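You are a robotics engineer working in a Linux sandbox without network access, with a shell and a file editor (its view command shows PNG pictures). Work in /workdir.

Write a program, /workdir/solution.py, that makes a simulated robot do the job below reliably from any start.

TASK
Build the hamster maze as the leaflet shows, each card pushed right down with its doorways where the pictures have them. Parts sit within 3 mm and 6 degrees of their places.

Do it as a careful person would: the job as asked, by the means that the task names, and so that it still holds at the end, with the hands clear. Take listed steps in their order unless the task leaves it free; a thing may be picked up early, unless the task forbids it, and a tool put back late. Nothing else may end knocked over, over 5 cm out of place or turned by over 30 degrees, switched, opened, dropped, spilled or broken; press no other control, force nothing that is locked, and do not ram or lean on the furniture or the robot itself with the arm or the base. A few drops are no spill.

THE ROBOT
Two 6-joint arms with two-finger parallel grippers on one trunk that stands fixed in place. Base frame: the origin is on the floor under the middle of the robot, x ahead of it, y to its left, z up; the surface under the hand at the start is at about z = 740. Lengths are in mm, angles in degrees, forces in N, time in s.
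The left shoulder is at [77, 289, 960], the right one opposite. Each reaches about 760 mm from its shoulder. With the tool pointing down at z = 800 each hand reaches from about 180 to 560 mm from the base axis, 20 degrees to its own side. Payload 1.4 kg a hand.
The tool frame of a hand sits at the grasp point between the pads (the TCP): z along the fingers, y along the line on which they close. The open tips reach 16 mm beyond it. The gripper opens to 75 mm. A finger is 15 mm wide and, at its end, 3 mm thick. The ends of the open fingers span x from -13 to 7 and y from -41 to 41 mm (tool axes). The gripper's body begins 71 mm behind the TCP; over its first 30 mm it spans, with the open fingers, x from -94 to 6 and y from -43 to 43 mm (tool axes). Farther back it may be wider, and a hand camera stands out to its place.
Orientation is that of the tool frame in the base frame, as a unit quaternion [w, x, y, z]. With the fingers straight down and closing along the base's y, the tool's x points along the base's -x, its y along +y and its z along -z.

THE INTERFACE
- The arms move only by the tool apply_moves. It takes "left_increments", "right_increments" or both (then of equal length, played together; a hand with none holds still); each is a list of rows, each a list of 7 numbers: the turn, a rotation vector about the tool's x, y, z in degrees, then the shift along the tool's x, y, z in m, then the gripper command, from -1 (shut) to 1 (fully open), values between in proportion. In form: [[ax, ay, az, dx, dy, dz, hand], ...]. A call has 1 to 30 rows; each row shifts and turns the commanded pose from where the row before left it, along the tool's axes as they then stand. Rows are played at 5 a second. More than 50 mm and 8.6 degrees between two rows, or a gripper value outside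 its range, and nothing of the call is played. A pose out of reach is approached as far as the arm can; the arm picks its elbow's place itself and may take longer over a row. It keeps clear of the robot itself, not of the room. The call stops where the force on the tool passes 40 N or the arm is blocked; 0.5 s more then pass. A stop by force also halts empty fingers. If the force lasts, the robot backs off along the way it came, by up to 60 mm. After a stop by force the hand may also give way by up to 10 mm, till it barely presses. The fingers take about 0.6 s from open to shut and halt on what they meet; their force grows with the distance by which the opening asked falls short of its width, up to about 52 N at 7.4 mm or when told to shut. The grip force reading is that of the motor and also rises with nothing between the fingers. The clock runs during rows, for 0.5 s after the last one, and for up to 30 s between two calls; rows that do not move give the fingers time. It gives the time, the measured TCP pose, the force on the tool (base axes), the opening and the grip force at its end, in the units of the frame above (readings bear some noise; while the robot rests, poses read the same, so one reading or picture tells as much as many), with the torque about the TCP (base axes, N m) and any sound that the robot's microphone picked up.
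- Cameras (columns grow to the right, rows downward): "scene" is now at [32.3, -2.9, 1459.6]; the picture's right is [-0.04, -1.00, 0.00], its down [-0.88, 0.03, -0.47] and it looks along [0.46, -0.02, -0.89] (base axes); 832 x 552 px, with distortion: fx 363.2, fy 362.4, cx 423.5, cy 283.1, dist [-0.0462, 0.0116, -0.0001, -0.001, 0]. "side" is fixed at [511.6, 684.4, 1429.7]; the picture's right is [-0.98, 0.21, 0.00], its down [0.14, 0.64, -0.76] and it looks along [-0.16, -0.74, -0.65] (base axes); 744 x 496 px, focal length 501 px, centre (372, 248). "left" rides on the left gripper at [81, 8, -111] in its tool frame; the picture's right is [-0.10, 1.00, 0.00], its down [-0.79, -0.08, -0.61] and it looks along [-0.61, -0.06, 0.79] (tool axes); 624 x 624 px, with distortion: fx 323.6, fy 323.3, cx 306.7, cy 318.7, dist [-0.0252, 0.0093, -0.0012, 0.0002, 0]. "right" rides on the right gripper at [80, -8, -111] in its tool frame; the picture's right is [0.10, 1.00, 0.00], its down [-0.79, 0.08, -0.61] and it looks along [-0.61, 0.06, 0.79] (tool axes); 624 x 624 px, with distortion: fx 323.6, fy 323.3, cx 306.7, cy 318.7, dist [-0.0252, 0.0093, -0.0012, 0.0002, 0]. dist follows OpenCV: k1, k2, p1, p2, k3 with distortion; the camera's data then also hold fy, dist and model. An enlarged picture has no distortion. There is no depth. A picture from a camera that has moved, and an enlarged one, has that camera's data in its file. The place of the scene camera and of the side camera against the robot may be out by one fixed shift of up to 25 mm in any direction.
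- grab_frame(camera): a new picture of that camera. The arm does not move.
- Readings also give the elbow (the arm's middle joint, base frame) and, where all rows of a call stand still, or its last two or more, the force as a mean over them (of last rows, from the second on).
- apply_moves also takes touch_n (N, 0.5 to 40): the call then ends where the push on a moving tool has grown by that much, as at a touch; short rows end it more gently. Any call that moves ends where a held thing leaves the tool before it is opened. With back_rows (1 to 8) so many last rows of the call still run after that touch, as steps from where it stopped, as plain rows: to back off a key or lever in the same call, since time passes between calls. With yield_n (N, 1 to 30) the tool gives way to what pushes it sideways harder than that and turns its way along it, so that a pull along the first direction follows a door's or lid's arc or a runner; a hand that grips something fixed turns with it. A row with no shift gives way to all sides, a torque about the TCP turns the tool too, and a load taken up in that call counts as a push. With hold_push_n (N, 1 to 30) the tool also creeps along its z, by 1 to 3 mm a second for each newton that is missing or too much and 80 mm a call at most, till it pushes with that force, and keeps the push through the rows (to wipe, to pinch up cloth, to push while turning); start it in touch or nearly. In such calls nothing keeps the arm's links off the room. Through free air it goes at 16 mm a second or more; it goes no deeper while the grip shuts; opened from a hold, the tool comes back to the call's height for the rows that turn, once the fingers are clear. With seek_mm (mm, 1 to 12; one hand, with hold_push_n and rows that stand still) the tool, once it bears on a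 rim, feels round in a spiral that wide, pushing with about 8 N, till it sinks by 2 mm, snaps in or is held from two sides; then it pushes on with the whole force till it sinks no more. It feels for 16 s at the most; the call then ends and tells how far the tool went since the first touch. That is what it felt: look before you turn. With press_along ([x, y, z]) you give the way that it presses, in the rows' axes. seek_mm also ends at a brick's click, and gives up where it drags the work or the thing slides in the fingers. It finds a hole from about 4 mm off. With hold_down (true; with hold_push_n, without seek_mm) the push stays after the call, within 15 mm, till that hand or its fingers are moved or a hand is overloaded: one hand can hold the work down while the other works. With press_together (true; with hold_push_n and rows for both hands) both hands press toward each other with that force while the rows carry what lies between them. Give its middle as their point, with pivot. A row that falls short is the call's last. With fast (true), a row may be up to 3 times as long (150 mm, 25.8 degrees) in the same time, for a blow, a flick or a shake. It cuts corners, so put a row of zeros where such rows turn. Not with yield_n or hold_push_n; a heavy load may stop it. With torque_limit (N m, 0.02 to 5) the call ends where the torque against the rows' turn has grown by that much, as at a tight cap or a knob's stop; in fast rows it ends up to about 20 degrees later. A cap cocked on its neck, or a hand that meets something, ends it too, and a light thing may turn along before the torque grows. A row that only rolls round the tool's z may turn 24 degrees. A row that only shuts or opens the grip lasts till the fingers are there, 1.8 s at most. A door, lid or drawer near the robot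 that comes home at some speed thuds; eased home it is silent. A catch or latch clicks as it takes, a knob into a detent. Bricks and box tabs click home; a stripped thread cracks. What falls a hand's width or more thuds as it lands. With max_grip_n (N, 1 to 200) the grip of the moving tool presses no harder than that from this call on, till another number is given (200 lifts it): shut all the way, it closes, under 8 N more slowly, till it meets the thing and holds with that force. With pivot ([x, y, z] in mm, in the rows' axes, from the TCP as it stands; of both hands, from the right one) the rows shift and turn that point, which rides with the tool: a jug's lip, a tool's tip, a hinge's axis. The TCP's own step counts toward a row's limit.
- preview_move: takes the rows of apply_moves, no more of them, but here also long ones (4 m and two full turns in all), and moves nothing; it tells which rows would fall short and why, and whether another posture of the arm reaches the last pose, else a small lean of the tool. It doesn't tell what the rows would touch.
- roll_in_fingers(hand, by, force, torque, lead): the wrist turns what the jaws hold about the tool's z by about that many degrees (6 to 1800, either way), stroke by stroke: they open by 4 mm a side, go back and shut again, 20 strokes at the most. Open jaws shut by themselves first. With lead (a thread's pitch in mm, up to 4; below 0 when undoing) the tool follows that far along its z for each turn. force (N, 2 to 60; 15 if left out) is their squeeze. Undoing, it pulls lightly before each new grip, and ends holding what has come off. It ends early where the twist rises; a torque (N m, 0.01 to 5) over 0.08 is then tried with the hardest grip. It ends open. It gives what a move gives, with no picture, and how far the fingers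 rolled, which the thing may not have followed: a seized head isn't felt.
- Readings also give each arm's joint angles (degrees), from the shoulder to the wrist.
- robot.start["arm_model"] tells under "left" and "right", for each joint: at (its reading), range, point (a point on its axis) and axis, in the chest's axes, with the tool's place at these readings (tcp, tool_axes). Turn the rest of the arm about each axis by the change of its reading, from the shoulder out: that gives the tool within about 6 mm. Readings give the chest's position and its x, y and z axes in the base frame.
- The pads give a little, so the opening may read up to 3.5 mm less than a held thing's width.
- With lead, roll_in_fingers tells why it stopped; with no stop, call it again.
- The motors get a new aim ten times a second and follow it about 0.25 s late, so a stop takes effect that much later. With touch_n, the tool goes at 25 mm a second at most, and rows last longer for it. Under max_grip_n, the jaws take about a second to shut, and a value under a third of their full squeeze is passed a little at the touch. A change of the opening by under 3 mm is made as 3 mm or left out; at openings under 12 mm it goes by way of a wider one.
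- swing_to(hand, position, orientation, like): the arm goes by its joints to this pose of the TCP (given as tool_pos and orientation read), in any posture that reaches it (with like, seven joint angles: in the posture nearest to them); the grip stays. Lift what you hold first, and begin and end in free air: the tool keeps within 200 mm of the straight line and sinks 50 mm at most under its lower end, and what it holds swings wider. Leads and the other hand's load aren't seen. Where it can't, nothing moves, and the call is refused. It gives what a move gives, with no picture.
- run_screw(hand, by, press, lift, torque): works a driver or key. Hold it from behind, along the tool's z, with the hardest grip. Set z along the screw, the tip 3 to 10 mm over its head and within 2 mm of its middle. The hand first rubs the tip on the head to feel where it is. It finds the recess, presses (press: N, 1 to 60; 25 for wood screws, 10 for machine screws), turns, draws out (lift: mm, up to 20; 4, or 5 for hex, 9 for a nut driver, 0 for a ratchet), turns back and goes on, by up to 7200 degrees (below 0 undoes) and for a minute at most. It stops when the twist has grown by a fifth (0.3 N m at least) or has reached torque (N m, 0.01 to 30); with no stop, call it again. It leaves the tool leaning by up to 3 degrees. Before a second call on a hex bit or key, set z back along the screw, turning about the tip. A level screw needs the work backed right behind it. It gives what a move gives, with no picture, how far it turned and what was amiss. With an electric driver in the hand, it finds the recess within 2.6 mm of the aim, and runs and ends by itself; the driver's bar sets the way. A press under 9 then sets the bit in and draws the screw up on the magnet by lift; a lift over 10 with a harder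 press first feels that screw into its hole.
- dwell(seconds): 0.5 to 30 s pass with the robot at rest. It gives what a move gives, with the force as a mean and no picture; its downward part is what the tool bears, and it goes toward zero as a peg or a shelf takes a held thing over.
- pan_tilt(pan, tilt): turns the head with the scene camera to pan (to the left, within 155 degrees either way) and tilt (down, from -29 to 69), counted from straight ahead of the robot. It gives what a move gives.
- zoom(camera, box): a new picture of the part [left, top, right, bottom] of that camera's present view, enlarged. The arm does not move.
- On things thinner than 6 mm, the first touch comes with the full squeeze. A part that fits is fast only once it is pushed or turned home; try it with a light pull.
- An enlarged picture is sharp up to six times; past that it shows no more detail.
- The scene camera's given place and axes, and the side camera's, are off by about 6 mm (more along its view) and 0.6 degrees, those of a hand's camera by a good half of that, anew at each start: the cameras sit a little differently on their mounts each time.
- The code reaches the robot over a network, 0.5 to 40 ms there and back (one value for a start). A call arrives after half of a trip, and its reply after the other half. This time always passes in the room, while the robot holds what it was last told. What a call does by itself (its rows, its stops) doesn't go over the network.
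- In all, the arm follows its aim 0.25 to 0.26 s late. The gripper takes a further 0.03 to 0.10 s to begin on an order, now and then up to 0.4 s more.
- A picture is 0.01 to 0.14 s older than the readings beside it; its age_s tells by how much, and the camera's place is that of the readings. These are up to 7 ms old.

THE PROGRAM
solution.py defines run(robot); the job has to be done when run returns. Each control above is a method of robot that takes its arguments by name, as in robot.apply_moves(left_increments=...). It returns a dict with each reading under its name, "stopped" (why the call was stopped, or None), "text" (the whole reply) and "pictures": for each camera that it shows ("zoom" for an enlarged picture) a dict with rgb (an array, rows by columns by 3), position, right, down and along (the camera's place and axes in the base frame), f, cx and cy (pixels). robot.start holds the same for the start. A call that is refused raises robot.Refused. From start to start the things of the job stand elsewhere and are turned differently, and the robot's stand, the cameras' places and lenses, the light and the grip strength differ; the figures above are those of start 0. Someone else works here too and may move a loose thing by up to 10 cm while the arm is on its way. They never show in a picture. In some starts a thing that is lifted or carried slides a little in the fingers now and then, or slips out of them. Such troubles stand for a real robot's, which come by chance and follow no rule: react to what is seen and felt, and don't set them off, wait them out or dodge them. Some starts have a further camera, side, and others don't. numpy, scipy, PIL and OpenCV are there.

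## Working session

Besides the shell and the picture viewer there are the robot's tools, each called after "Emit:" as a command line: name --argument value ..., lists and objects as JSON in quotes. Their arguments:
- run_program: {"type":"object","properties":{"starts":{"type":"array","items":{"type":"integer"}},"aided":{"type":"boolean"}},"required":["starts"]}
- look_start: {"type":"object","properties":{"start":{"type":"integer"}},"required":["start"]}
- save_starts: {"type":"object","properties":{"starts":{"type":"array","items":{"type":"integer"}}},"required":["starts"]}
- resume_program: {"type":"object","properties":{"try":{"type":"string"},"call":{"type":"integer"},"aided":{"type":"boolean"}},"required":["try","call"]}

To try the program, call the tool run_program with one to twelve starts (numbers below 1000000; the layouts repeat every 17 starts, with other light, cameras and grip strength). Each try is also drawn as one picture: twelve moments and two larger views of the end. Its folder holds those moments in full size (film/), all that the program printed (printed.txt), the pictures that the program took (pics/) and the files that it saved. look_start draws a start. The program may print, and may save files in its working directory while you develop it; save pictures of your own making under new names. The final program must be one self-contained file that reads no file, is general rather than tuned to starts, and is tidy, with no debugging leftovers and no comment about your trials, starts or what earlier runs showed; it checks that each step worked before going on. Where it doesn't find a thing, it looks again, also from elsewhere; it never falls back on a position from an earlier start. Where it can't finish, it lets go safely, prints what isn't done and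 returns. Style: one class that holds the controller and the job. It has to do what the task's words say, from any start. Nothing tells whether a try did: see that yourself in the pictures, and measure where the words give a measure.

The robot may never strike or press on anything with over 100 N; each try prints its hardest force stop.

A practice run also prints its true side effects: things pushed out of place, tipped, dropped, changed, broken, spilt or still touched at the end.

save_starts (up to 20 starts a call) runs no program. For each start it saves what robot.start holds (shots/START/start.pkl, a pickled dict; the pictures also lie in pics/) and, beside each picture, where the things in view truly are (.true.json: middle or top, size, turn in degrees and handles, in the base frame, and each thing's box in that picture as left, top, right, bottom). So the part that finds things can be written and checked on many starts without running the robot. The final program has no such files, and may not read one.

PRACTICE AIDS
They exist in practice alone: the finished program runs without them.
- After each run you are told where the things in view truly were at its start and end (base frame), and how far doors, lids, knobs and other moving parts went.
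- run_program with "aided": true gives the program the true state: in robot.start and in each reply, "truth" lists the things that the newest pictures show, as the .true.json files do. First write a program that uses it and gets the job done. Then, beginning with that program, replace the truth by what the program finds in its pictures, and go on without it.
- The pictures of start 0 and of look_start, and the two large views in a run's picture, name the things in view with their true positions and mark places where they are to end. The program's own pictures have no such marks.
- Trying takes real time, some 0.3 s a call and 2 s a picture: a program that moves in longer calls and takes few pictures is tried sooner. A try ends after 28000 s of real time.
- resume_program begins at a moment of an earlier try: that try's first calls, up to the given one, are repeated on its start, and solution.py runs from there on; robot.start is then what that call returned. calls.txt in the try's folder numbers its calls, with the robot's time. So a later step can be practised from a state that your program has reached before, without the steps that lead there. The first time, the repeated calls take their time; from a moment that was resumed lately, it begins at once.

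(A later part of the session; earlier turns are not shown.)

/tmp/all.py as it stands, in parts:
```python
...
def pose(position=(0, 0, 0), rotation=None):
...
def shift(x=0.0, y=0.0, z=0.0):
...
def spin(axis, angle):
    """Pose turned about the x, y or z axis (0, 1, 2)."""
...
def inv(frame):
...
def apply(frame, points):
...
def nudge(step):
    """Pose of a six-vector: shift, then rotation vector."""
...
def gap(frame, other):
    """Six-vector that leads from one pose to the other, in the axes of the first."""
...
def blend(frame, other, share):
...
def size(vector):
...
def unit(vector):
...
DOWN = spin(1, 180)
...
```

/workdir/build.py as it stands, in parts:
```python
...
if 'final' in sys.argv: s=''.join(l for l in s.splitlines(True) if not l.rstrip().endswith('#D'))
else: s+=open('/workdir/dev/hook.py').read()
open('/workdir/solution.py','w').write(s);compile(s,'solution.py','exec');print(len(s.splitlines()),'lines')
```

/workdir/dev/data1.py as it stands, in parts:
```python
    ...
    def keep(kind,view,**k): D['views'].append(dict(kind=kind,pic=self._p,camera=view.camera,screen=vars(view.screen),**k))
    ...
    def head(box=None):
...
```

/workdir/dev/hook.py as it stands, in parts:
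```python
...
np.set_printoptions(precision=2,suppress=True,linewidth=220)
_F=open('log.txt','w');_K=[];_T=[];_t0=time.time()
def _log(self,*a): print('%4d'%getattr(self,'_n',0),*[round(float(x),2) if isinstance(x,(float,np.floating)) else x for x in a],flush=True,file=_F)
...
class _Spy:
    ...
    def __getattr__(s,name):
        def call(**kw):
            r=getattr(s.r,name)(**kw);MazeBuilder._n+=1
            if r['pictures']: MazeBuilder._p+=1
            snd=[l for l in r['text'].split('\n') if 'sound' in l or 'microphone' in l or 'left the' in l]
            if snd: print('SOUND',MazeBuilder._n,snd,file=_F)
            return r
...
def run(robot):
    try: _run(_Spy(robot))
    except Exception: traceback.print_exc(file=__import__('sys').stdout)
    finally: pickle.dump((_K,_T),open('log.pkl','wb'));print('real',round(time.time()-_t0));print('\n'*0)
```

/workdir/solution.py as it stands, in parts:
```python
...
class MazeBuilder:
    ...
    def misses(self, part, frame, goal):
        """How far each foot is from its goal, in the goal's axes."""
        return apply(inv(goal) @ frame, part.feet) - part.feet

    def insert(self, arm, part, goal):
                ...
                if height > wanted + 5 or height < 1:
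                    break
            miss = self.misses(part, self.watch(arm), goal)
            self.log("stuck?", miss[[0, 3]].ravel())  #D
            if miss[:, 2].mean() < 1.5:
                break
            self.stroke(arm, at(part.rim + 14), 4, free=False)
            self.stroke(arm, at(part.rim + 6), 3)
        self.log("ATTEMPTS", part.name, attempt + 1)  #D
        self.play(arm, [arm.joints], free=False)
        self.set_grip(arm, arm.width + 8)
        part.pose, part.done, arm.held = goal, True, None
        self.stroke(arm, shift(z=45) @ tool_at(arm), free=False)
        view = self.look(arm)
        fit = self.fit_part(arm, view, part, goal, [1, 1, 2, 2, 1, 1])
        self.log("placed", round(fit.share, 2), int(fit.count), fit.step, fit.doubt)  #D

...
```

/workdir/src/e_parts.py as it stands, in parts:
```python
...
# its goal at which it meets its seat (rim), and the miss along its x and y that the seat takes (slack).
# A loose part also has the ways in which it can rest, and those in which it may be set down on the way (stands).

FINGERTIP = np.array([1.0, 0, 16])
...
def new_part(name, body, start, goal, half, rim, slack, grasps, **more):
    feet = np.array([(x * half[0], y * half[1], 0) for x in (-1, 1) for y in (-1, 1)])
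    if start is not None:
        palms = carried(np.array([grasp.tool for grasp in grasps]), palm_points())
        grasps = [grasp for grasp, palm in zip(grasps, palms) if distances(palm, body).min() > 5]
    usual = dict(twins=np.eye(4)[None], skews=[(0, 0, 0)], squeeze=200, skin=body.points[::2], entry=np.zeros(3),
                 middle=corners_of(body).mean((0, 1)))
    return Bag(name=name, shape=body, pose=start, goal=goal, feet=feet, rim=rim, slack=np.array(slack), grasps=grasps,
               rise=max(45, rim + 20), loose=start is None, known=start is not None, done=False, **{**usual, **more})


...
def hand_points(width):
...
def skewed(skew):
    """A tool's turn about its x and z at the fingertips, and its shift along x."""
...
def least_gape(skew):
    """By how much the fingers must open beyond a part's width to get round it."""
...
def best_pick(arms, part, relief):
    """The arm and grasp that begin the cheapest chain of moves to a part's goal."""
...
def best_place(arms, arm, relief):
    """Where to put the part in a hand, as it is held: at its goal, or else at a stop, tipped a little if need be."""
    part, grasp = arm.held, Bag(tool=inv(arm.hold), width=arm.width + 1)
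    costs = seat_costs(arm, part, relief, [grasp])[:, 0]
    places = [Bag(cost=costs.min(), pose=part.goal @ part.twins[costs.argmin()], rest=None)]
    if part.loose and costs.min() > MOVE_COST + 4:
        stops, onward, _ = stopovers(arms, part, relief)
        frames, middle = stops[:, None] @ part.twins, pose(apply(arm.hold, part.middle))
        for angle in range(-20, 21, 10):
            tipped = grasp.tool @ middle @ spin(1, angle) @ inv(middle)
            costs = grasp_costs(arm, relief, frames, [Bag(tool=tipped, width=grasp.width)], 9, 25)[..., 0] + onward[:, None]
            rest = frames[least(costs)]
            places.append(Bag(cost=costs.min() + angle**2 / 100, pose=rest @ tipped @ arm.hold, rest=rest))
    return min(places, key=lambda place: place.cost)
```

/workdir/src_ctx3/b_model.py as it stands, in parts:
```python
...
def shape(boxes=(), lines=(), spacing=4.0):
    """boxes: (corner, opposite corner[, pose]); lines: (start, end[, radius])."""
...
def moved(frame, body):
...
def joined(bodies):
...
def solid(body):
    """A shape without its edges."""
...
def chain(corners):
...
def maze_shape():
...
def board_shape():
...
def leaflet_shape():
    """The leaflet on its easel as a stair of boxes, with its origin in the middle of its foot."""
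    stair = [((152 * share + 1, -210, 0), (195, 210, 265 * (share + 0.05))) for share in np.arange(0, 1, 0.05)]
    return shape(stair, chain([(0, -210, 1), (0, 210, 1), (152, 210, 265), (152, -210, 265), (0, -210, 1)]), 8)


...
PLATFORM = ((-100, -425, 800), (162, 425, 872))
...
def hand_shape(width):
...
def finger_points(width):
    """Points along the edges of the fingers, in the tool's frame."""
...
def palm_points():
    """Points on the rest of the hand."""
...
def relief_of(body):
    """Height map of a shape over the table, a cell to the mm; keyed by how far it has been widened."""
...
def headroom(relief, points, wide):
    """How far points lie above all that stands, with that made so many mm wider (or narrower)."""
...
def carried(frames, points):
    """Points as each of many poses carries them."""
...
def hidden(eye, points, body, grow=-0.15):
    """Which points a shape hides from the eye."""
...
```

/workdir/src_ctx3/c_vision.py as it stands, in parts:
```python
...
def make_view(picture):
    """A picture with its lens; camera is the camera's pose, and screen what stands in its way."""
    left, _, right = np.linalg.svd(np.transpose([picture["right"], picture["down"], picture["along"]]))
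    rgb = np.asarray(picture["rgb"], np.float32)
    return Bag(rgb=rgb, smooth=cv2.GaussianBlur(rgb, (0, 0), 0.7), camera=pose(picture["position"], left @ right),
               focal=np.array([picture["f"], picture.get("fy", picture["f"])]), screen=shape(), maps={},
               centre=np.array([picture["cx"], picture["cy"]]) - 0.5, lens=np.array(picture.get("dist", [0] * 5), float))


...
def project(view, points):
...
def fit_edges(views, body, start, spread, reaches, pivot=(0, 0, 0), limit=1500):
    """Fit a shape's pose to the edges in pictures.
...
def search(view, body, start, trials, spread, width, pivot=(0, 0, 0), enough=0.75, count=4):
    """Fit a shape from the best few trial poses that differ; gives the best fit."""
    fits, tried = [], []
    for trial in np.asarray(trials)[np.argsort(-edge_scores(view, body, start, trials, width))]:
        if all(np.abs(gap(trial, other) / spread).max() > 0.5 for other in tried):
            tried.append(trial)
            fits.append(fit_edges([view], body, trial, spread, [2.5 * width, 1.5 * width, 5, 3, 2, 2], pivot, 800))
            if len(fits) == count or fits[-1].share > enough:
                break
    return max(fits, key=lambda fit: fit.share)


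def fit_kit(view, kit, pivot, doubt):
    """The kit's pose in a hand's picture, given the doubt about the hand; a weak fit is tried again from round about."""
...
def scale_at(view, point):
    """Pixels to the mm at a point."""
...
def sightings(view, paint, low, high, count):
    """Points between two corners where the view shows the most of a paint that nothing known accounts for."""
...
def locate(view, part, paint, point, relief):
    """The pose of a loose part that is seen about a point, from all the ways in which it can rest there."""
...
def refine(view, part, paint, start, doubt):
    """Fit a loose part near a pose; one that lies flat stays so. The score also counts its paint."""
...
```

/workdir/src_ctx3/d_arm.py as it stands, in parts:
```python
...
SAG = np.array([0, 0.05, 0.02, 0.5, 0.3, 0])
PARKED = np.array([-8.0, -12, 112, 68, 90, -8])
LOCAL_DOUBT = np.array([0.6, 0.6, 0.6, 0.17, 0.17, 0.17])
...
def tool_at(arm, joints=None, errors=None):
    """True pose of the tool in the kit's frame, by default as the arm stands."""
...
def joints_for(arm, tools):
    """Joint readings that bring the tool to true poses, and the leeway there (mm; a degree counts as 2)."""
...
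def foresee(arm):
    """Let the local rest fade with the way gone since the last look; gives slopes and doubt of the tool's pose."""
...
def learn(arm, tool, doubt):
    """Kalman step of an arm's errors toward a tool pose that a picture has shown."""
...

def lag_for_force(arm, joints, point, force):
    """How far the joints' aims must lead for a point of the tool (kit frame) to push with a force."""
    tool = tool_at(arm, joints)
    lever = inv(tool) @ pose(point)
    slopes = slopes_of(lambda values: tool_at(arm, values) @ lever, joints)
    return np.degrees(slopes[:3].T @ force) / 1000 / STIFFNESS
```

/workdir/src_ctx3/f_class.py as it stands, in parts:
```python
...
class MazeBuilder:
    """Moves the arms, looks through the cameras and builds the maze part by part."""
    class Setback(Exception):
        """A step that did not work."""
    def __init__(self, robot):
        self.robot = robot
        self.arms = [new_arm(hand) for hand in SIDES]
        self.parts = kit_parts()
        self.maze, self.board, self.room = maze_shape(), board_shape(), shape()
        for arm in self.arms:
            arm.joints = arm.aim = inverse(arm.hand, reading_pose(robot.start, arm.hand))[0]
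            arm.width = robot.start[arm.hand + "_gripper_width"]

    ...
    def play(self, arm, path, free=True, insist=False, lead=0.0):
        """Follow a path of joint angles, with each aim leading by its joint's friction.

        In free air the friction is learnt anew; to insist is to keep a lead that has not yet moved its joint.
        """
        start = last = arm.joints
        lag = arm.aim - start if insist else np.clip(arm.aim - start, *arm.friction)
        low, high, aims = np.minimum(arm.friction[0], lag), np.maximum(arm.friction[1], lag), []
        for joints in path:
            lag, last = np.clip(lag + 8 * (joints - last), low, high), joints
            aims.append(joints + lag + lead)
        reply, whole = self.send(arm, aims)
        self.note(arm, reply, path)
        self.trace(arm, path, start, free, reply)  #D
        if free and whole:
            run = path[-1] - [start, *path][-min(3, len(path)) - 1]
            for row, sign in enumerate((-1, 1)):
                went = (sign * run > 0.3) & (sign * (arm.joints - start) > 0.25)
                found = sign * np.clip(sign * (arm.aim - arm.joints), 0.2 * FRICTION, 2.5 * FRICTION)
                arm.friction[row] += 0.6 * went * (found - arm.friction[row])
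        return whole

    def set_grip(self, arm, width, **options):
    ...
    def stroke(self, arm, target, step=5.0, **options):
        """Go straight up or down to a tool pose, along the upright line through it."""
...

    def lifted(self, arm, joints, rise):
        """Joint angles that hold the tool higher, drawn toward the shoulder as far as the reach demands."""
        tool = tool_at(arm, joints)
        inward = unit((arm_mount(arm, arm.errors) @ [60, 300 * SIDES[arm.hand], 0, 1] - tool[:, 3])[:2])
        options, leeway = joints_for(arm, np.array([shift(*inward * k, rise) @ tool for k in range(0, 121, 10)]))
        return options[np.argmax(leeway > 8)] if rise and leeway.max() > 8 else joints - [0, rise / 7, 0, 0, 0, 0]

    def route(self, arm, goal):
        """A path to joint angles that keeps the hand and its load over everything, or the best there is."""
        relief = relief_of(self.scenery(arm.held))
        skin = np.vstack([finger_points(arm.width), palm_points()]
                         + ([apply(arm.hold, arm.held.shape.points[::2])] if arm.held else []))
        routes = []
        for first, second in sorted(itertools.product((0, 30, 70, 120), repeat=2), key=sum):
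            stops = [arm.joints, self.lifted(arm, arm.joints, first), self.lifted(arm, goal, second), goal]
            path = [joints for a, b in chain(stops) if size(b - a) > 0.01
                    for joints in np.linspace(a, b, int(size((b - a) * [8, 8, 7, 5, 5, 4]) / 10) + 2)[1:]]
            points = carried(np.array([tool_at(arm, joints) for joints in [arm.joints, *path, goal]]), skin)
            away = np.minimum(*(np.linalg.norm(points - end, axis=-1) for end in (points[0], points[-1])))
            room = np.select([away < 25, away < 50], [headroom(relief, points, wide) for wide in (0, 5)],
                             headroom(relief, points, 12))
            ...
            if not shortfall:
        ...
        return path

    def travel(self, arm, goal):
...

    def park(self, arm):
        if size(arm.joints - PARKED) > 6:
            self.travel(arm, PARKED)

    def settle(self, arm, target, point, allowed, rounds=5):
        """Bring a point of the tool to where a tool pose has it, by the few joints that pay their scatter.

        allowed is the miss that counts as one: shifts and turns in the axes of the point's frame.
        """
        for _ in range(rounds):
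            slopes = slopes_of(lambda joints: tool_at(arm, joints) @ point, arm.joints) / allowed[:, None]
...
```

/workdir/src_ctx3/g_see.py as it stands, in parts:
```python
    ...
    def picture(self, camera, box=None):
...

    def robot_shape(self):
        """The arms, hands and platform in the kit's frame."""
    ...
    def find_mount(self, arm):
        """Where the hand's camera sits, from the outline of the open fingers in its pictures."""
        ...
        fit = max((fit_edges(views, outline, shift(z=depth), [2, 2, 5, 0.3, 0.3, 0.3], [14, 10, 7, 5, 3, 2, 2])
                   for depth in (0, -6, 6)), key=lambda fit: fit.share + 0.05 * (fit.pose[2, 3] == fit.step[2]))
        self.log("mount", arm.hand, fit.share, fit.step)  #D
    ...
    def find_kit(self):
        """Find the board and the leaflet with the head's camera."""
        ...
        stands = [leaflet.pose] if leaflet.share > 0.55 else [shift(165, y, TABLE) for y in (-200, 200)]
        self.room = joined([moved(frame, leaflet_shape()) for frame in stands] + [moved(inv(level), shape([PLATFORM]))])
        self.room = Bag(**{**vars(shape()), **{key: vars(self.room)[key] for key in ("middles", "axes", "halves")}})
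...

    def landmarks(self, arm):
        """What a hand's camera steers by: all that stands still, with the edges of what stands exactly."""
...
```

```bash
cd /workdir; python3 - <<'E'
import re
s=open('src/c_vision.py').read()
s=s.replace('''    return Bag(rgb=rgb, smooth=cv2.GaussianBlur(rgb, (0, 0), 0.7), camera=pose(picture["position"], left @ right),
               focal''','''    camera = pose(picture["position"], left @ right)
    return Bag(rgb=rgb, smooth=cv2.GaussianBlur(rgb, (0, 0), 0.7), camera=camera, given=camera,
               focal''')
open('src/c_vision.py','w').write(s)
s=open('src/b_model.py').read()
s=s.replace("    return shape(stair, chain(","    return shape(stair + [((-10, -212, 0), (2, 212, 8))], chain(")
open('src/b_model.py','w').write(s)
s=open('src/d_arm.py').read()
s=s.replace("PARKED = np.array([-8.0, -12, 112, 68, 90, -8])","POISED, PARKED = np.array([-8.0, -12, 112, 68, 90, -8]), np.array([0.0, -10, 80, 45, 90, 0])")
s=s[:s.index("\n\ndef lag_for_force")]
open('src/d_arm.py','w').write(s)
s=open('src/e_parts.py').read()
s=s.replace('''            places.append(Bag(cost=costs.min() + angle**2 / 100, pose=rest @ tipped @ arm.hold, rest=rest))''','''            frame = rest @ tipped @ arm.hold
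            lift = apply(rest, part.skin)[:, 2].min() - apply(frame, part.skin)[:, 2].min()
            places.append(Bag(cost=costs.min() + angle**2 / 100, pose=shift(z=lift) @ frame, rest=rest))''')
s=s.replace("loose=start is None, known=start is not None, done=False,","home=start, loose=start is None, known=start is not None, done=False,\n              ")
s+='''

def widest_gape(relief, tool, width, least_one):
    """The widest opening beyond a width at which the fingers keep clear of all, up to 22 mm."""
    gapes = [gape for gape in (22, 16, 12, 9, 6) if headroom(relief, apply(tool, hand_points(width + gape)), 3).min() > 0.5
             or headroom(relief, apply(tool, hand_points(width + gape)), 3).min() >= headroom(relief, apply(tool, hand_points(width)), 0).min()]
    return max(gapes + [least_one])
'''
open('src/e_parts.py','w').write(s)
s=open('src/f_class.py').read()
s=s.replace('''        skin = np.vstack([finger_points(arm.width), palm_points()]
                         + ([apply(arm.hold, arm.held.shape.points[::2])] if arm.held else []))
''','''        skin = self.hand_skin(arm)
''')
s=s.replace('''    def lifted(self''','''    def hand_skin(self, arm):
        """Points on a hand and on what it holds, in the tool's frame."""
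        return np.vstack([hand_points(arm.width)] + ([apply(arm.hold, arm.held.skin)] if arm.held else []))

    def lifted(self''')
s=s.replace('''    def park(self, arm):
        if size(arm.joints - PARKED) > 6:
            self.travel(arm, PARKED)
''','''    def park(self, arm):
        if size(arm.joints - PARKED) > 6:
            self.travel(arm, PARKED)

    def approach(self, arm, target, rise):
        """Go to a safe height over a tool pose, with the other arm out of the way."""
        self.park(self.arms[arm is self.arms[0]])
        room = headroom(relief_of(self.scenery(arm.held)), apply(target, self.hand_skin(arm)), 7).min()
        self.travel(arm, self.lifted(arm, joints_for(arm, target)[0], np.clip(4 - room, rise, 80)))
''')
s=s.replace('''        self.trace(arm, path, start, free, reply)  #D
''','''        self.trace(arm, path, start, free, reply)  #D
        if arm.held and arm.width < arm.held_width - 2:
            raise self.Setback("the " + arm.held.name + " has slipped out of the fingers")
''')
s=s.replace("self.maze, self.board, self.room = maze_shape(), board_shape(), shape()","self.maze, self.board, self.room = maze_shape(), board_shape(), shape()\n        self.head_error, self.ruled_out = np.eye(4), []")
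open('src/f_class.py','w').write(s)
s=open('src/g_see.py').read()
s=s.replace('''    def robot_shape(self):''','''    def enlarged(self, camera, view, point, span):
        """An enlarged picture of so many mm of a view round a point."""
        whole = np.array(view.rgb.shape[1::-1])
        half = whole / 2 * np.clip(span * scale_at(view, point) / whole[1], 1 / 6, 1)
        centre = np.clip(project(view, point), half, whole - half)
        closer = self.picture(camera, np.round([*centre - half, *centre + half]))
        closer.camera, closer.screen = view.camera @ inv(view.given) @ closer.camera, view.screen
        return closer

    def robot_shape(self):''')
s=s.replace("key=lambda fit: fit.share + 0.05 * (fit.pose[2, 3] == fit.step[2]))","key=lambda fit: fit.share)")
a=s.index("        self.room = joined([moved(frame");b=s.index("    def landmarks")
s=s[:a]+'''        self.room = solid(joined([moved(frame, leaflet_shape()) for frame in stands] + [moved(inv(level), shape([PLATFORM]))]))

    def overview(self, pan, tilt):
        """A picture from the head, with the camera's place corrected by the kit's edges."""
        self.robot.pan_tilt(pan=pan, tilt=tilt)
        self.robot.dwell(seconds=0.5)
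        view = self.picture("scene")
        view.camera, view.screen = self.arms[0].base @ self.head_error @ view.given, self.robot_shape()
        fit = fit_edges([view], self.landmarks(), np.eye(4), [6, 6, 6, 0.7, 0.7, 0.7], [6, 4, 3, 2, 2])
        self.log("overview", fit.share, fit.step)  #D
        if fit.share > 0.6:
            view.camera = inv(fit.pose) @ view.camera
        return view

    def look(self, arm):
        """A picture from a hand, with the camera's place corrected by the kit's edges; the arm's model learns from it."""
        doubt = np.sqrt(np.diag(foresee(arm)))
        tool, view = tool_at(arm), self.picture(arm.hand)
        view.camera = tool @ arm.mount
        view.screen = moved(tool, joined([hand_shape(arm.width)] + ([moved(arm.hold, arm.held.shape)] if arm.held else [])))
        fit = fit_kit(view, self.landmarks(arm.held), tool[:3, 3], doubt)
        found = inv(fit.pose) @ tool
        self.log("look", arm.hand, round(fit.share, 2), int(fit.count), gap(tool, found), fit.doubt[[0, 1, 2, 5]])  #D
        if fit.share > 0.5 and fit.count > 80:
            learn(arm, found, np.repeat([0.1 + 2 * fit.doubt[:3].max(), 0.03 + 2 * fit.doubt[3:].max()], 3))
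            view.camera = found @ arm.mount
        view.tool = view.camera @ inv(arm.mount)
        self.keep(arm, view)  #D
        return view

    def look_at(self, arm, part):
        """A hand's picture of a part, with all else as its screen."""
        view = self.look(arm)
        view.screen = joined([moved(view.tool, hand_shape(arm.width)), solid(self.scenery(part))])
        return view

    def landmarks(self, held=None):
        """What a camera steers by: all that stands still, with the edges of what stands exactly."""
        return joined([self.maze, self.board, self.room] + [
            moved(part.pose, solid(part.shape) if part.loose or part.done else part.shape)
            for part in self.parts if part.pose is not None and part is not held])

    def survey(self):
        """Give a first pose to the loose parts that have none, from enlarged pictures of the head."""
        missing = [part for part in self.parts if part.loose and part.pose is None]
        scores = {part.name: 0.5 for part in missing}
        for arm in self.arms:
            self.park(arm)
        for pan, tilt in ((3, 58), (35, 55), (-30, 55)):
            view = self.overview(pan, tilt)
            for y, x in itertools.product((260, -260), (-110, 130)):
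                if min(scores.values()) > 0.8:
                    return
                tile = self.enlarged("scene", view, (x, y, 0), 370)
                for part in missing:
                    paint, scenery = part.paint(tile), self.scenery(part)
                    tile.screen = joined([self.robot_shape(), solid(scenery)])
                    for point in sightings(tile, paint, (-260, -520), (270, 520), 5):
                        if scores[part.name] < 0.8 and all(size((point - other)[:2]) > 20 for other in self.ruled_out):
                            fit = locate(tile, part, paint, point, relief_of(scenery))
                            self.log("sighting", part.name, point, fit and (round(float(fit.score), 2), apply(fit.pose, part.middle)))  #D
                            if fit and fit.score > scores[part.name]:
                                part.pose, scores[part.name] = fit.pose, fit.score

    def viewpoint(self, part, avoid):
        """The arm and the tool pose that show a loose part best, from another side than the poses to avoid."""
        point, scenery = apply(part.pose, part.middle), self.scenery(part)
        tools = np.array([pose(point) @ spin(2, yaw) @ spin(1, lean) @ DOWN @ shift(z=-far)
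                          for yaw in range(0, 360, 20) for lean in (-45, -30, -15, 0, 15) for far in (80, 120)])
        tools = tools[headroom(relief_of(scenery), carried(tools, hand_points(75)), 15).min(1) > 15]
        options = [(np.inf, None, None)]
        for arm in self.arms:
            for tool, joints, leeway in zip(tools, *joints_for(arm, tools)):
                if leeway > 10:
                    camera = tool @ arm.mount
                    cost = 12 * hidden(camera[:3, 3], apply(part.pose, part.core), scenery).mean() + size(camera[:3, 3] - point) / 40
                    cost += 4 * unit(camera[:3, 3]) @ camera[:3, 2] + 40 / leeway + abs(joints[5]) / 60 + 3 * tool[2, 2]
                    options.append((cost + sum(6 * max(0, tool[:3, 0] @ other[:3, 0]) for other in avoid), arm, tool))
        return min(options, key=lambda option: option[0])[1:]

    def examine(self, arm, part):
        """Find a loose part near its last pose in a hand's enlarged pictures; tells whether it is there."""
        view, point = self.look_at(arm, part), apply(part.pose, part.middle)
        spots = sightings(view, part.paint(view), np.round(point[:2] - 120), np.round(point[:2] + 120), 3)
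        for spot in sorted(spots, key=lambda spot: size(spot - point)):
            closer = self.enlarged(arm.hand, view, spot, part.span)
            fit = locate(closer, part, part.paint(closer), spot, relief_of(self.scenery(part)))
            self.log("examine", part.name, spot, fit and (round(float(fit.score), 2), round(float(fit.share), 2), int(fit.count), apply(fit.pose, part.middle), fit.pose[:3, 2], fit.rivals))  #D
            if fit and fit.score > 0.62 and fit.cover > 0.4:
                part.pose, part.known = fit.pose, True
                break
        return part.known

    def find(self, part):
        """Make sure of where a loose part lies and how."""
        for _ in range(4):
            if part.pose is None:
                self.survey()
            if part.pose is None:
                break
            tried = []
            for _ in range(2):
                arm, tool = self.viewpoint(part, tried)
                if arm:
                    tried.append(tool)
                    self.approach(arm, tool, 0)
                    self.set_grip(arm, 75)
                    if self.examine(arm, part):
                        self.ruled_out = []
                        return
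            self.ruled_out.append(apply(part.pose, part.middle))
            part.pose = None
        raise self.Setback("the " + part.name + " is not to be found")

    def follow(self, arm, part):
        """Look again at a part that is about to be taken, and correct its pose."""
        view = self.look_at(arm, part)
        if part.loose:
            closer = self.enlarged(arm.hand, view, apply(part.pose, part.middle), part.span)
            fit = refine(closer, part, part.paint(closer), part.pose, 2.5)
            part.known = fit.share > 0.4 and fit.cover > 0.45
            self.log("follow", round(fit.share, 2), int(fit.count), round(fit.cover, 2), fit.step)  #D
            if not part.known:
                raise self.Setback("the " + part.name + " is not where it was")
            part.pose = fit.pose
        else:
            fit = fit_edges([view], part.shape, part.pose, [1, 0.5, 0.2, 2, 0.1, 0.2], (6, 4, 3, 2, 2), part.middle)
            self.log("standing", round(fit.share, 2), int(fit.count), fit.step, fit.doubt)  #D

    def find_hold(self, arm, part, grasp):
        """The pose in the tool's frame of a part that has just been gripped and still stands."""
        view = self.look_at(arm, part)
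        if not part.loose:
            fit = fit_edges([view], part.shape, part.pose, [1, 0.5, 0.2, 2, 0.1, 0.5], (6, 4, 3, 2, 2), part.middle)
            self.log("gripped", round(fit.share, 2), int(fit.count), fit.step, gap(grasp, inv(fit.pose) @ view.tool))  #D
            return inv(grasp @ nudge(gap(grasp, inv(fit.pose) @ view.tool) * [1, 0, 1, 0, 1, 0]))
        before = inv(view.tool) @ part.pose
        squared = inv(grasp @ nudge(gap(grasp, inv(before)) * [1, 0, 1, 0, 1, 0]))
        middle = apply(squared, part.middle)
        centred = pose(middle - apply(before, part.middle)) @ before
        closer, fits = self.enlarged(arm.hand, view, apply(view.tool, middle), part.span * 0.9), []
        for hold in (squared, blend(squared, centred, 0.5), centred):
            start = pose(apply(view.tool, middle))
            body = moved(inv(start) @ view.tool @ hold, part.shape)
            reaches = np.maximum(2, np.array([2.5, 1.6, 1, 0.7, 0.5, 0.4]) * scale_at(closer, start[:3, 3]))
            fits.append(fit_edges([closer], body, start, [1.5, 1.5, 0.4, 3, 3, 4], reaches))
            fits[-1].hold = inv(view.tool) @ fits[-1].pose @ inv(start) @ view.tool @ hold
            self.log("gripped", round(fits[-1].share, 2), int(fits[-1].count), fits[-1].step, fits[-1].doubt, gap(inv(squared), inv(fits[-1].hold)))  #D
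        return max(fits, key=lambda fit: fit.share).hold

    def watch(self, arm):
        """Look at the kit and at the part in the hand, which may have slid; gives the part's pose."""
        part = arm.held
        view = self.look_at(arm, part)
        body = moved(arm.hold, part.shape)
        still = fit_edges([view], body, view.tool, [0.05, 0.3, 0.05, 0.4, 0.05, 0.4], (4, 3, 2, 2))
        slid = fit_edges([view], body, view.tool, [4, 0.3, 4, 0.4, 6, 0.4], (14, 10, 6, 4, 3, 2, 2))
        self.log("held", round(still.share, 2), int(still.count), still.step[[1, 3, 5]], "slid", round(slid.share, 2), int(slid.count), slid.step[[0, 2, 4]], slid.doubt[[0, 2, 4]])  #D
        if slid.share > still.share + 0.15:
            arm.hold = inv(view.tool) @ slid.pose @ arm.hold
        elif still.share > 0.5 and not part.loose:
            arm.hold = inv(view.tool) @ still.pose @ arm.hold
        return view.tool @ arm.hold
'''
open('src/g_see.py','w').write(s)
E
cat > src/h_job.py <<'E'

    # ------------------------------------------------------------ handling

    def pick(self, part):
        """Take a part up; gives the arm that holds it."""
        relief = relief_of(self.scenery(part))
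        move = best_pick(self.arms, part, relief)
        if move.cost == np.inf:
            raise self.Setback("no hand can bring the " + part.name + " to its place")
        arm, grasp, width = move.arm, move.grasp.tool @ skewed(move.skew), move.grasp.width
        part.pose = part.pose @ move.twin
        gape = widest_gape(relief, part.pose @ grasp, width, least_gape(move.skew))
        self.log("PICK", part.name, arm.hand, round(move.cost, 1), "width", width, "gape", gape, move.skew, (part.pose @ grasp)[:3, 2], (part.pose @ grasp)[:3, 3])  #D
        self.set_grip(arm, width + gape)
        self.approach(arm, part.pose @ grasp, 45)
        self.follow(arm, part)
        self.stroke(arm, shift(z=24) @ part.pose @ grasp)
        self.follow(arm, part)
        self.settle(arm, shift(z=22) @ part.pose @ grasp, pose(FINGERTIP), np.array([2, 0.4 + gape / 20, 4, 1.5, 2, 1.5]))
        self.stroke(arm, part.pose @ grasp, 4)
        self.follow(arm, part)
        self.settle(arm, part.pose @ grasp, pose(FINGERTIP), np.array([1.2, 1.5 if part.loose else 0.7, 1, 1.2, 2, 1]))
        self.log("at grasp", gap(part.pose @ grasp @ pose(FINGERTIP), tool_at(arm) @ pose(FINGERTIP)))  #D
        self.set_grip(arm, 0, max_grip_n=part.squeeze)
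        self.log("width", arm.width)  #D
        if not max(1.5, width - 4.5) < arm.width < width + gape - 1.5:
            part.known = not part.loose
            self.set_grip(arm, width + gape)
            raise self.Setback("the fingers have missed the " + part.name)
        arm.hold = self.find_hold(arm, part, move.grasp.tool @ shift(move.skew[2]))
        arm.held, arm.held_width = part, arm.width
        self.rise(arm, 35)
        self.watch(arm)
        return arm

    def rise(self, arm, height):
        self.stroke(arm, shift(z=height) @ tool_at(arm), free=False)

    def release(self, arm, rest):
        """Let go of the part in a hand, which then has the given pose, and draw the hand up."""
        part, arm.held = arm.held, None
        self.play(arm, [arm.joints], free=False)
        gape = widest_gape(relief_of(self.scenery(part)), tool_at(arm), arm.width, max(5, 12.5 - arm.width))
        self.set_grip(arm, arm.width + gape)
        part.pose = rest
        self.rise(arm, 45)

    def set_down(self, arm, place):
        """Put a loose part down on its way."""
        part = arm.held
        self.approach(arm, place.pose @ inv(arm.hold), 45)
        self.watch(arm)
        self.stroke(arm, shift(z=12) @ place.pose @ inv(arm.hold))
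        self.watch(arm)
        for depth in (2, 5, 8):
            self.stroke(arm, shift(z=-depth) @ place.pose @ inv(arm.hold), 3, free=False)
            self.log("set down", gap(place.pose, tool_at(arm) @ arm.hold), (tool_at(arm) @ arm.hold)[2, 3] - place.pose[2, 3])  #D
            if (tool_at(arm) @ arm.hold)[2, 3] < place.pose[2, 3] + 1:
                break
        self.release(arm, place.rest)
        part.known = False
        self.set_grip(arm, arm.width + 20)
        self.examine(arm, part)

    def misses(self, part, frame, goal):
        """How far each foot is from its goal, in the goal's axes."""
        return apply(inv(goal) @ frame, part.feet) - part.feet

    def line_up(self, arm, goal, height):
        """Bring the part in a hand to a height over a pose, as exactly as its seat demands."""
        part = arm.held
        allowed = np.array([*part.slack * 0.45, 3, 1, 0.7, np.degrees(0.45 * part.slack[1] / max(20, part.feet[:, 0].max()))])
        self.stroke(arm, shift(z=height + 3) @ goal @ inv(arm.hold), 3)
        for _ in range(3):
            miss = self.misses(part, self.watch(arm), goal)
            self.log("hover", miss[[0, 3]].ravel())  #D
            if (np.abs(miss[:, :2]) < 0.7 * part.slack).all():
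                break
            self.settle(arm, shift(z=height) @ goal @ inv(arm.hold), arm.hold, allowed)

    def lower(self, arm, goal, rim):
        """Lower the part in a hand into its seat, sliding it toward the seat where it catches; tells whether it is down."""
        part = arm.held

        def at(height, aside=(0, 0, 0)):
            return joints_for(arm, pose(aside) @ shift(z=height) @ goal @ inv(arm.hold))[0]

        def entry(height):
            return part.entry * np.interp(height - rim, [-25, -9, -3], [0, -1.5, 1])

        height = (tool_at(arm) @ arm.hold)[2, 3] - goal[2, 3]
        for _ in range(4):
            while True:
                wanted = max(min(height, rim) - 12, -6)
                self.play(arm, [at(z, entry(z)) for z in np.linspace(height, wanted, int((height - wanted) / 3) + 2)[1:]], free=False)
                miss = self.misses(part, tool_at(arm) @ arm.hold, goal)
                self.log("down", round(wanted, 1), miss[[0, 3]].ravel())  #D
                height = miss[:, 2].mean()
                if height > wanted + 5 or height < 1:
                    break
            miss = self.misses(part, self.watch(arm), goal)
            self.log("stuck?", miss[[0, 3]].ravel())  #D
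            height = miss[:, 2].mean()
            if height < 1.2 and miss[:, 2].max() < 1.7:
                return True
            way = goal[:3, :2] @ unit(miss[:, :2].mean(0) / part.slack**2)
            self.play(arm, [at(height - 3, -way * far) for far in (0, 1.5, 3, 4.5, 6, 7.5)], free=False)
            self.log("slide", way, self.misses(part, tool_at(arm) @ arm.hold, goal)[[0, 3]].ravel())  #D
            height = self.misses(part, tool_at(arm) @ arm.hold, goal)[:, 2].mean()
        return False

    def insert(self, arm, goal):
        part = arm.held
        self.approach(arm, goal @ inv(arm.hold), part.rise)
        self.watch(arm)
        for attempt in range(6):
            self.line_up(arm, pose(part.entry) @ goal, part.rim + 5)
            if self.lower(arm, goal, part.rim):
                break
            self.stroke(arm, shift(z=part.rim + 14) @ goal @ inv(arm.hold), 4, free=False)
        self.log("ATTEMPTS", part.name, attempt + 1)  #D
        self.release(arm, goal)
        part.done = True
        view = self.look_at(arm, part)
        fit = fit_edges([view], part.shape, goal, [1, 1, 2, 2, 1, 1], (6, 4, 3, 2, 2), part.middle)
        self.log("placed", round(fit.share, 2), int(fit.count), fit.step, fit.doubt)  #D

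    def advance(self, part):
        """Bring a part to its goal, or a move nearer to it."""
        for other in self.parts:
            if other.loose and not other.known:
                self.find(other)
        arm = self.pick(part)
        place = best_place(self.arms, arm, relief_of(self.scenery(part)))
        self.log("PLACE", round(place.cost, 1), place.pose[:3, 3], place.pose[:3, 2], place.rest is None)  #D
        if place.rest is None:
            self.insert(arm, place.pose)
        else:
            self.set_down(arm, place)

    def recover(self):
        for arm in self.arms:
            if arm.held and arm.width < arm.held_width - 2:
                arm.held.pose, arm.held.known, arm.held = tool_at(arm) @ arm.hold, False, None
            if tool_at(arm)[2, 3] < 100:
                self.rise(arm, 45)

    def build(self):
        for arm in self.arms:
            self.play(arm, list(np.linspace(arm.joints, POISED, 14)[1:]))
            self.find_mount(arm)
        self.find_kit()
        for arm in self.arms:
            self.look(arm)
        for part in self.parts[:self.LIMIT]:
            for _ in range(8):
                try:
                    if not part.done:
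                        self.advance(part)
                except self.Setback as setback:
                    self.log("SETBACK", setback)  #D
                    self.recover()
        for arm in self.arms:
            self.park(arm)
E
python3 - <<'E'
s=open('/workdir/dev/hook.py').read()
s=s.replace("r=getattr(s.r,name)(**kw);","t=time.time();r=getattr(s.r,name)(**kw);_TC[name]=_TC.get(name,0)+time.time()-t;")
s=s.replace("_F=open(","_TC={};MazeBuilder.LIMIT=11;_F=open(")
s=s.replace("print('real',round(time.time()-_t0));","print('real',round(time.time()-_t0),'cpu',round(time.process_time()),{k:round(v) for k,v in _TC.items()});")
s=s.replace("            if snd:","            if r.get('stopped'): print('STOPPED',MazeBuilder._n,r['stopped'],file=_F)\n            if snd:")
open('/workdir/dev/hook.py','w').write(s)
E
echo "MazeBuilder.LIMIT=3" > dev/lim3.py; python3 dev/mk.py dev/lim3.py
```

```text
1573 lines
```

Emit:
run_program --starts '[1,0]'

```text
start 1: the program ran to its end; ended at 1466 s after 646 calls; force stops 0; side effects: none; picture: runs/015_start1/film.png
truly, at the start (base frame, mm): striped hurdle middle [361.0, 447.0, 766.0], turned -127.0 degrees; striped hurdle middle [499.0, 442.0, 766.0], turned 37.0 degrees; purple treat cup middle [424.0, 406.0, 768.0], turned 125.0 degrees; blue maze card middle [388.0, 250.0, 785.0], turned 0.0 degrees; yellow maze card middle [388.0, 312.0, 785.0], turned 0.0 degrees; pink maze card middle [408.0, -172.0, 785.0], turned 0.0 degrees; white maze card middle [408.0, -224.0, 785.0], turned 0.0 degrees; orange maze card middle [408.0, -120.0, 785.0], turned 0.0 degrees; green start gate middle [448.0, -285.0, 795.0], turned -90.0 degrees; red goal gate middle [373.0, -285.0, 795.0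], turned -90.0 degrees; black maze flag middle [473.0, 386.0, 814.0], turned -90.0 degrees; maze base middle [373.0, 60.0, 788.0], turned -90.0 degrees; hamster maze kit board middle [373.0, 60.0, 758.0], turned -90.0 degrees
truly, at the end (base frame, mm): striped hurdle middle [361.0, 447.0, 766.0], turned -127.0 degrees; striped hurdle middle [499.0, 442.0, 766.0], turned 37.0 degrees; purple treat cup middle [424.0, 406.0, 768.0], turned 125.0 degrees; blue maze card middle [388.0, 250.0, 785.0], turned 0.0 degrees; yellow maze card middle [388.0, 312.0, 785.0], turned 0.0 degrees; pink maze card middle [408.0, -172.0, 785.0], turned 0.0 degrees; white maze card middle [408.0, -224.0, 785.0], turned 0.0 degrees; orange maze card middle [408.0, -120.0, 785.0], turned 0.0 degrees; green start gate middle [448.0, -285.0, 795.0], turned -90.0 degrees; red goal gate middle [373.0, -285.0, 795.0], turned -90.0 degrees; black maze flag middle [473.0, 386.0, 814.0], turned -90.0 degrees
real 2091 cpu 1143 {'apply_moves': 76, 'grab_frame': 71, 'pan_tilt': 239, 'dwell': 43, 'zoom': 523}

start 0: the program ran to its end; ended at 1258 s after 517 calls; force stops 0; side effects: none; picture: runs/015_start0/film.png
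truly, at the start (base frame, mm): striped hurdle middle [537.0, 96.0, 746.0], turned 92.0 degrees; striped hurdle middle [277.0, 370.0, 749.0], turned 44.0 degrees; purple treat cup middle [517.0, 13.0, 768.0], turned -5.0 degrees; blue maze card middle [388.0, 150.0, 785.0], turned 0.0 degrees; yellow maze card middle [388.0, 212.0, 785.0], turned 0.0 degrees; pink maze card middle [408.0, -272.0, 785.0], turned 0.0 degrees; white maze card middle [408.0, -324.0, 785.0], turned 0.0 degrees; orange maze card middle [408.0, -220.0, 785.0], turned 0.0 degrees; green start gate middle [448.0, -385.0, 795.0], turned -90.0 degrees; red goal gate middle [373.0, -385.0, 795.0], turned -90.0 degrees; black maze flag middle [473.0, 287.0, 814.0], turned -90.0 degrees; maze base middle [373.0, -40.0, 788.0], turned -90.0 degrees; hamster maze kit board middle [373.0, -40.0, 758.0], turned -90.0 degrees; hamster maze leaflet middle [672.0, 28.0, 873.0], turned -86.0 degrees
truly, at the end (base frame, mm): striped hurdle middle [373.0, -41.0, 772.0], turned 75.0 degrees; striped hurdle middle [275.0, 372.0, 749.0], turned 45.0 degrees; purple treat cup middle [437.0, -132.0, 774.0], turned -153.0 degrees; blue maze card middle [388.0, 150.0, 785.0], turned 0.0 degrees; yellow maze card middle [388.0, 212.0, 785.0], turned 0.0 degrees; pink maze card middle [408.0, -272.0, 785.0], turned 0.0 degrees; white maze card middle [408.0, -324.0, 785.0], turned 0.0 degrees; orange maze card middle [408.0, -220.0, 785.0], turned 0.0 degrees; green start gate middle [448.0, -385.0, 795.0], turned -90.0 degrees; red goal gate middle [373.0, -385.0, 795.0], turned -90.0 degrees; black maze flag middle [473.0, 287.0, 814.0], turned -90.0 degrees
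real 1550 cpu 712 {'apply_moves': 399, 'grab_frame': 69, 'pan_tilt': 80, 'dwell': 15, 'zoom': 274}
```

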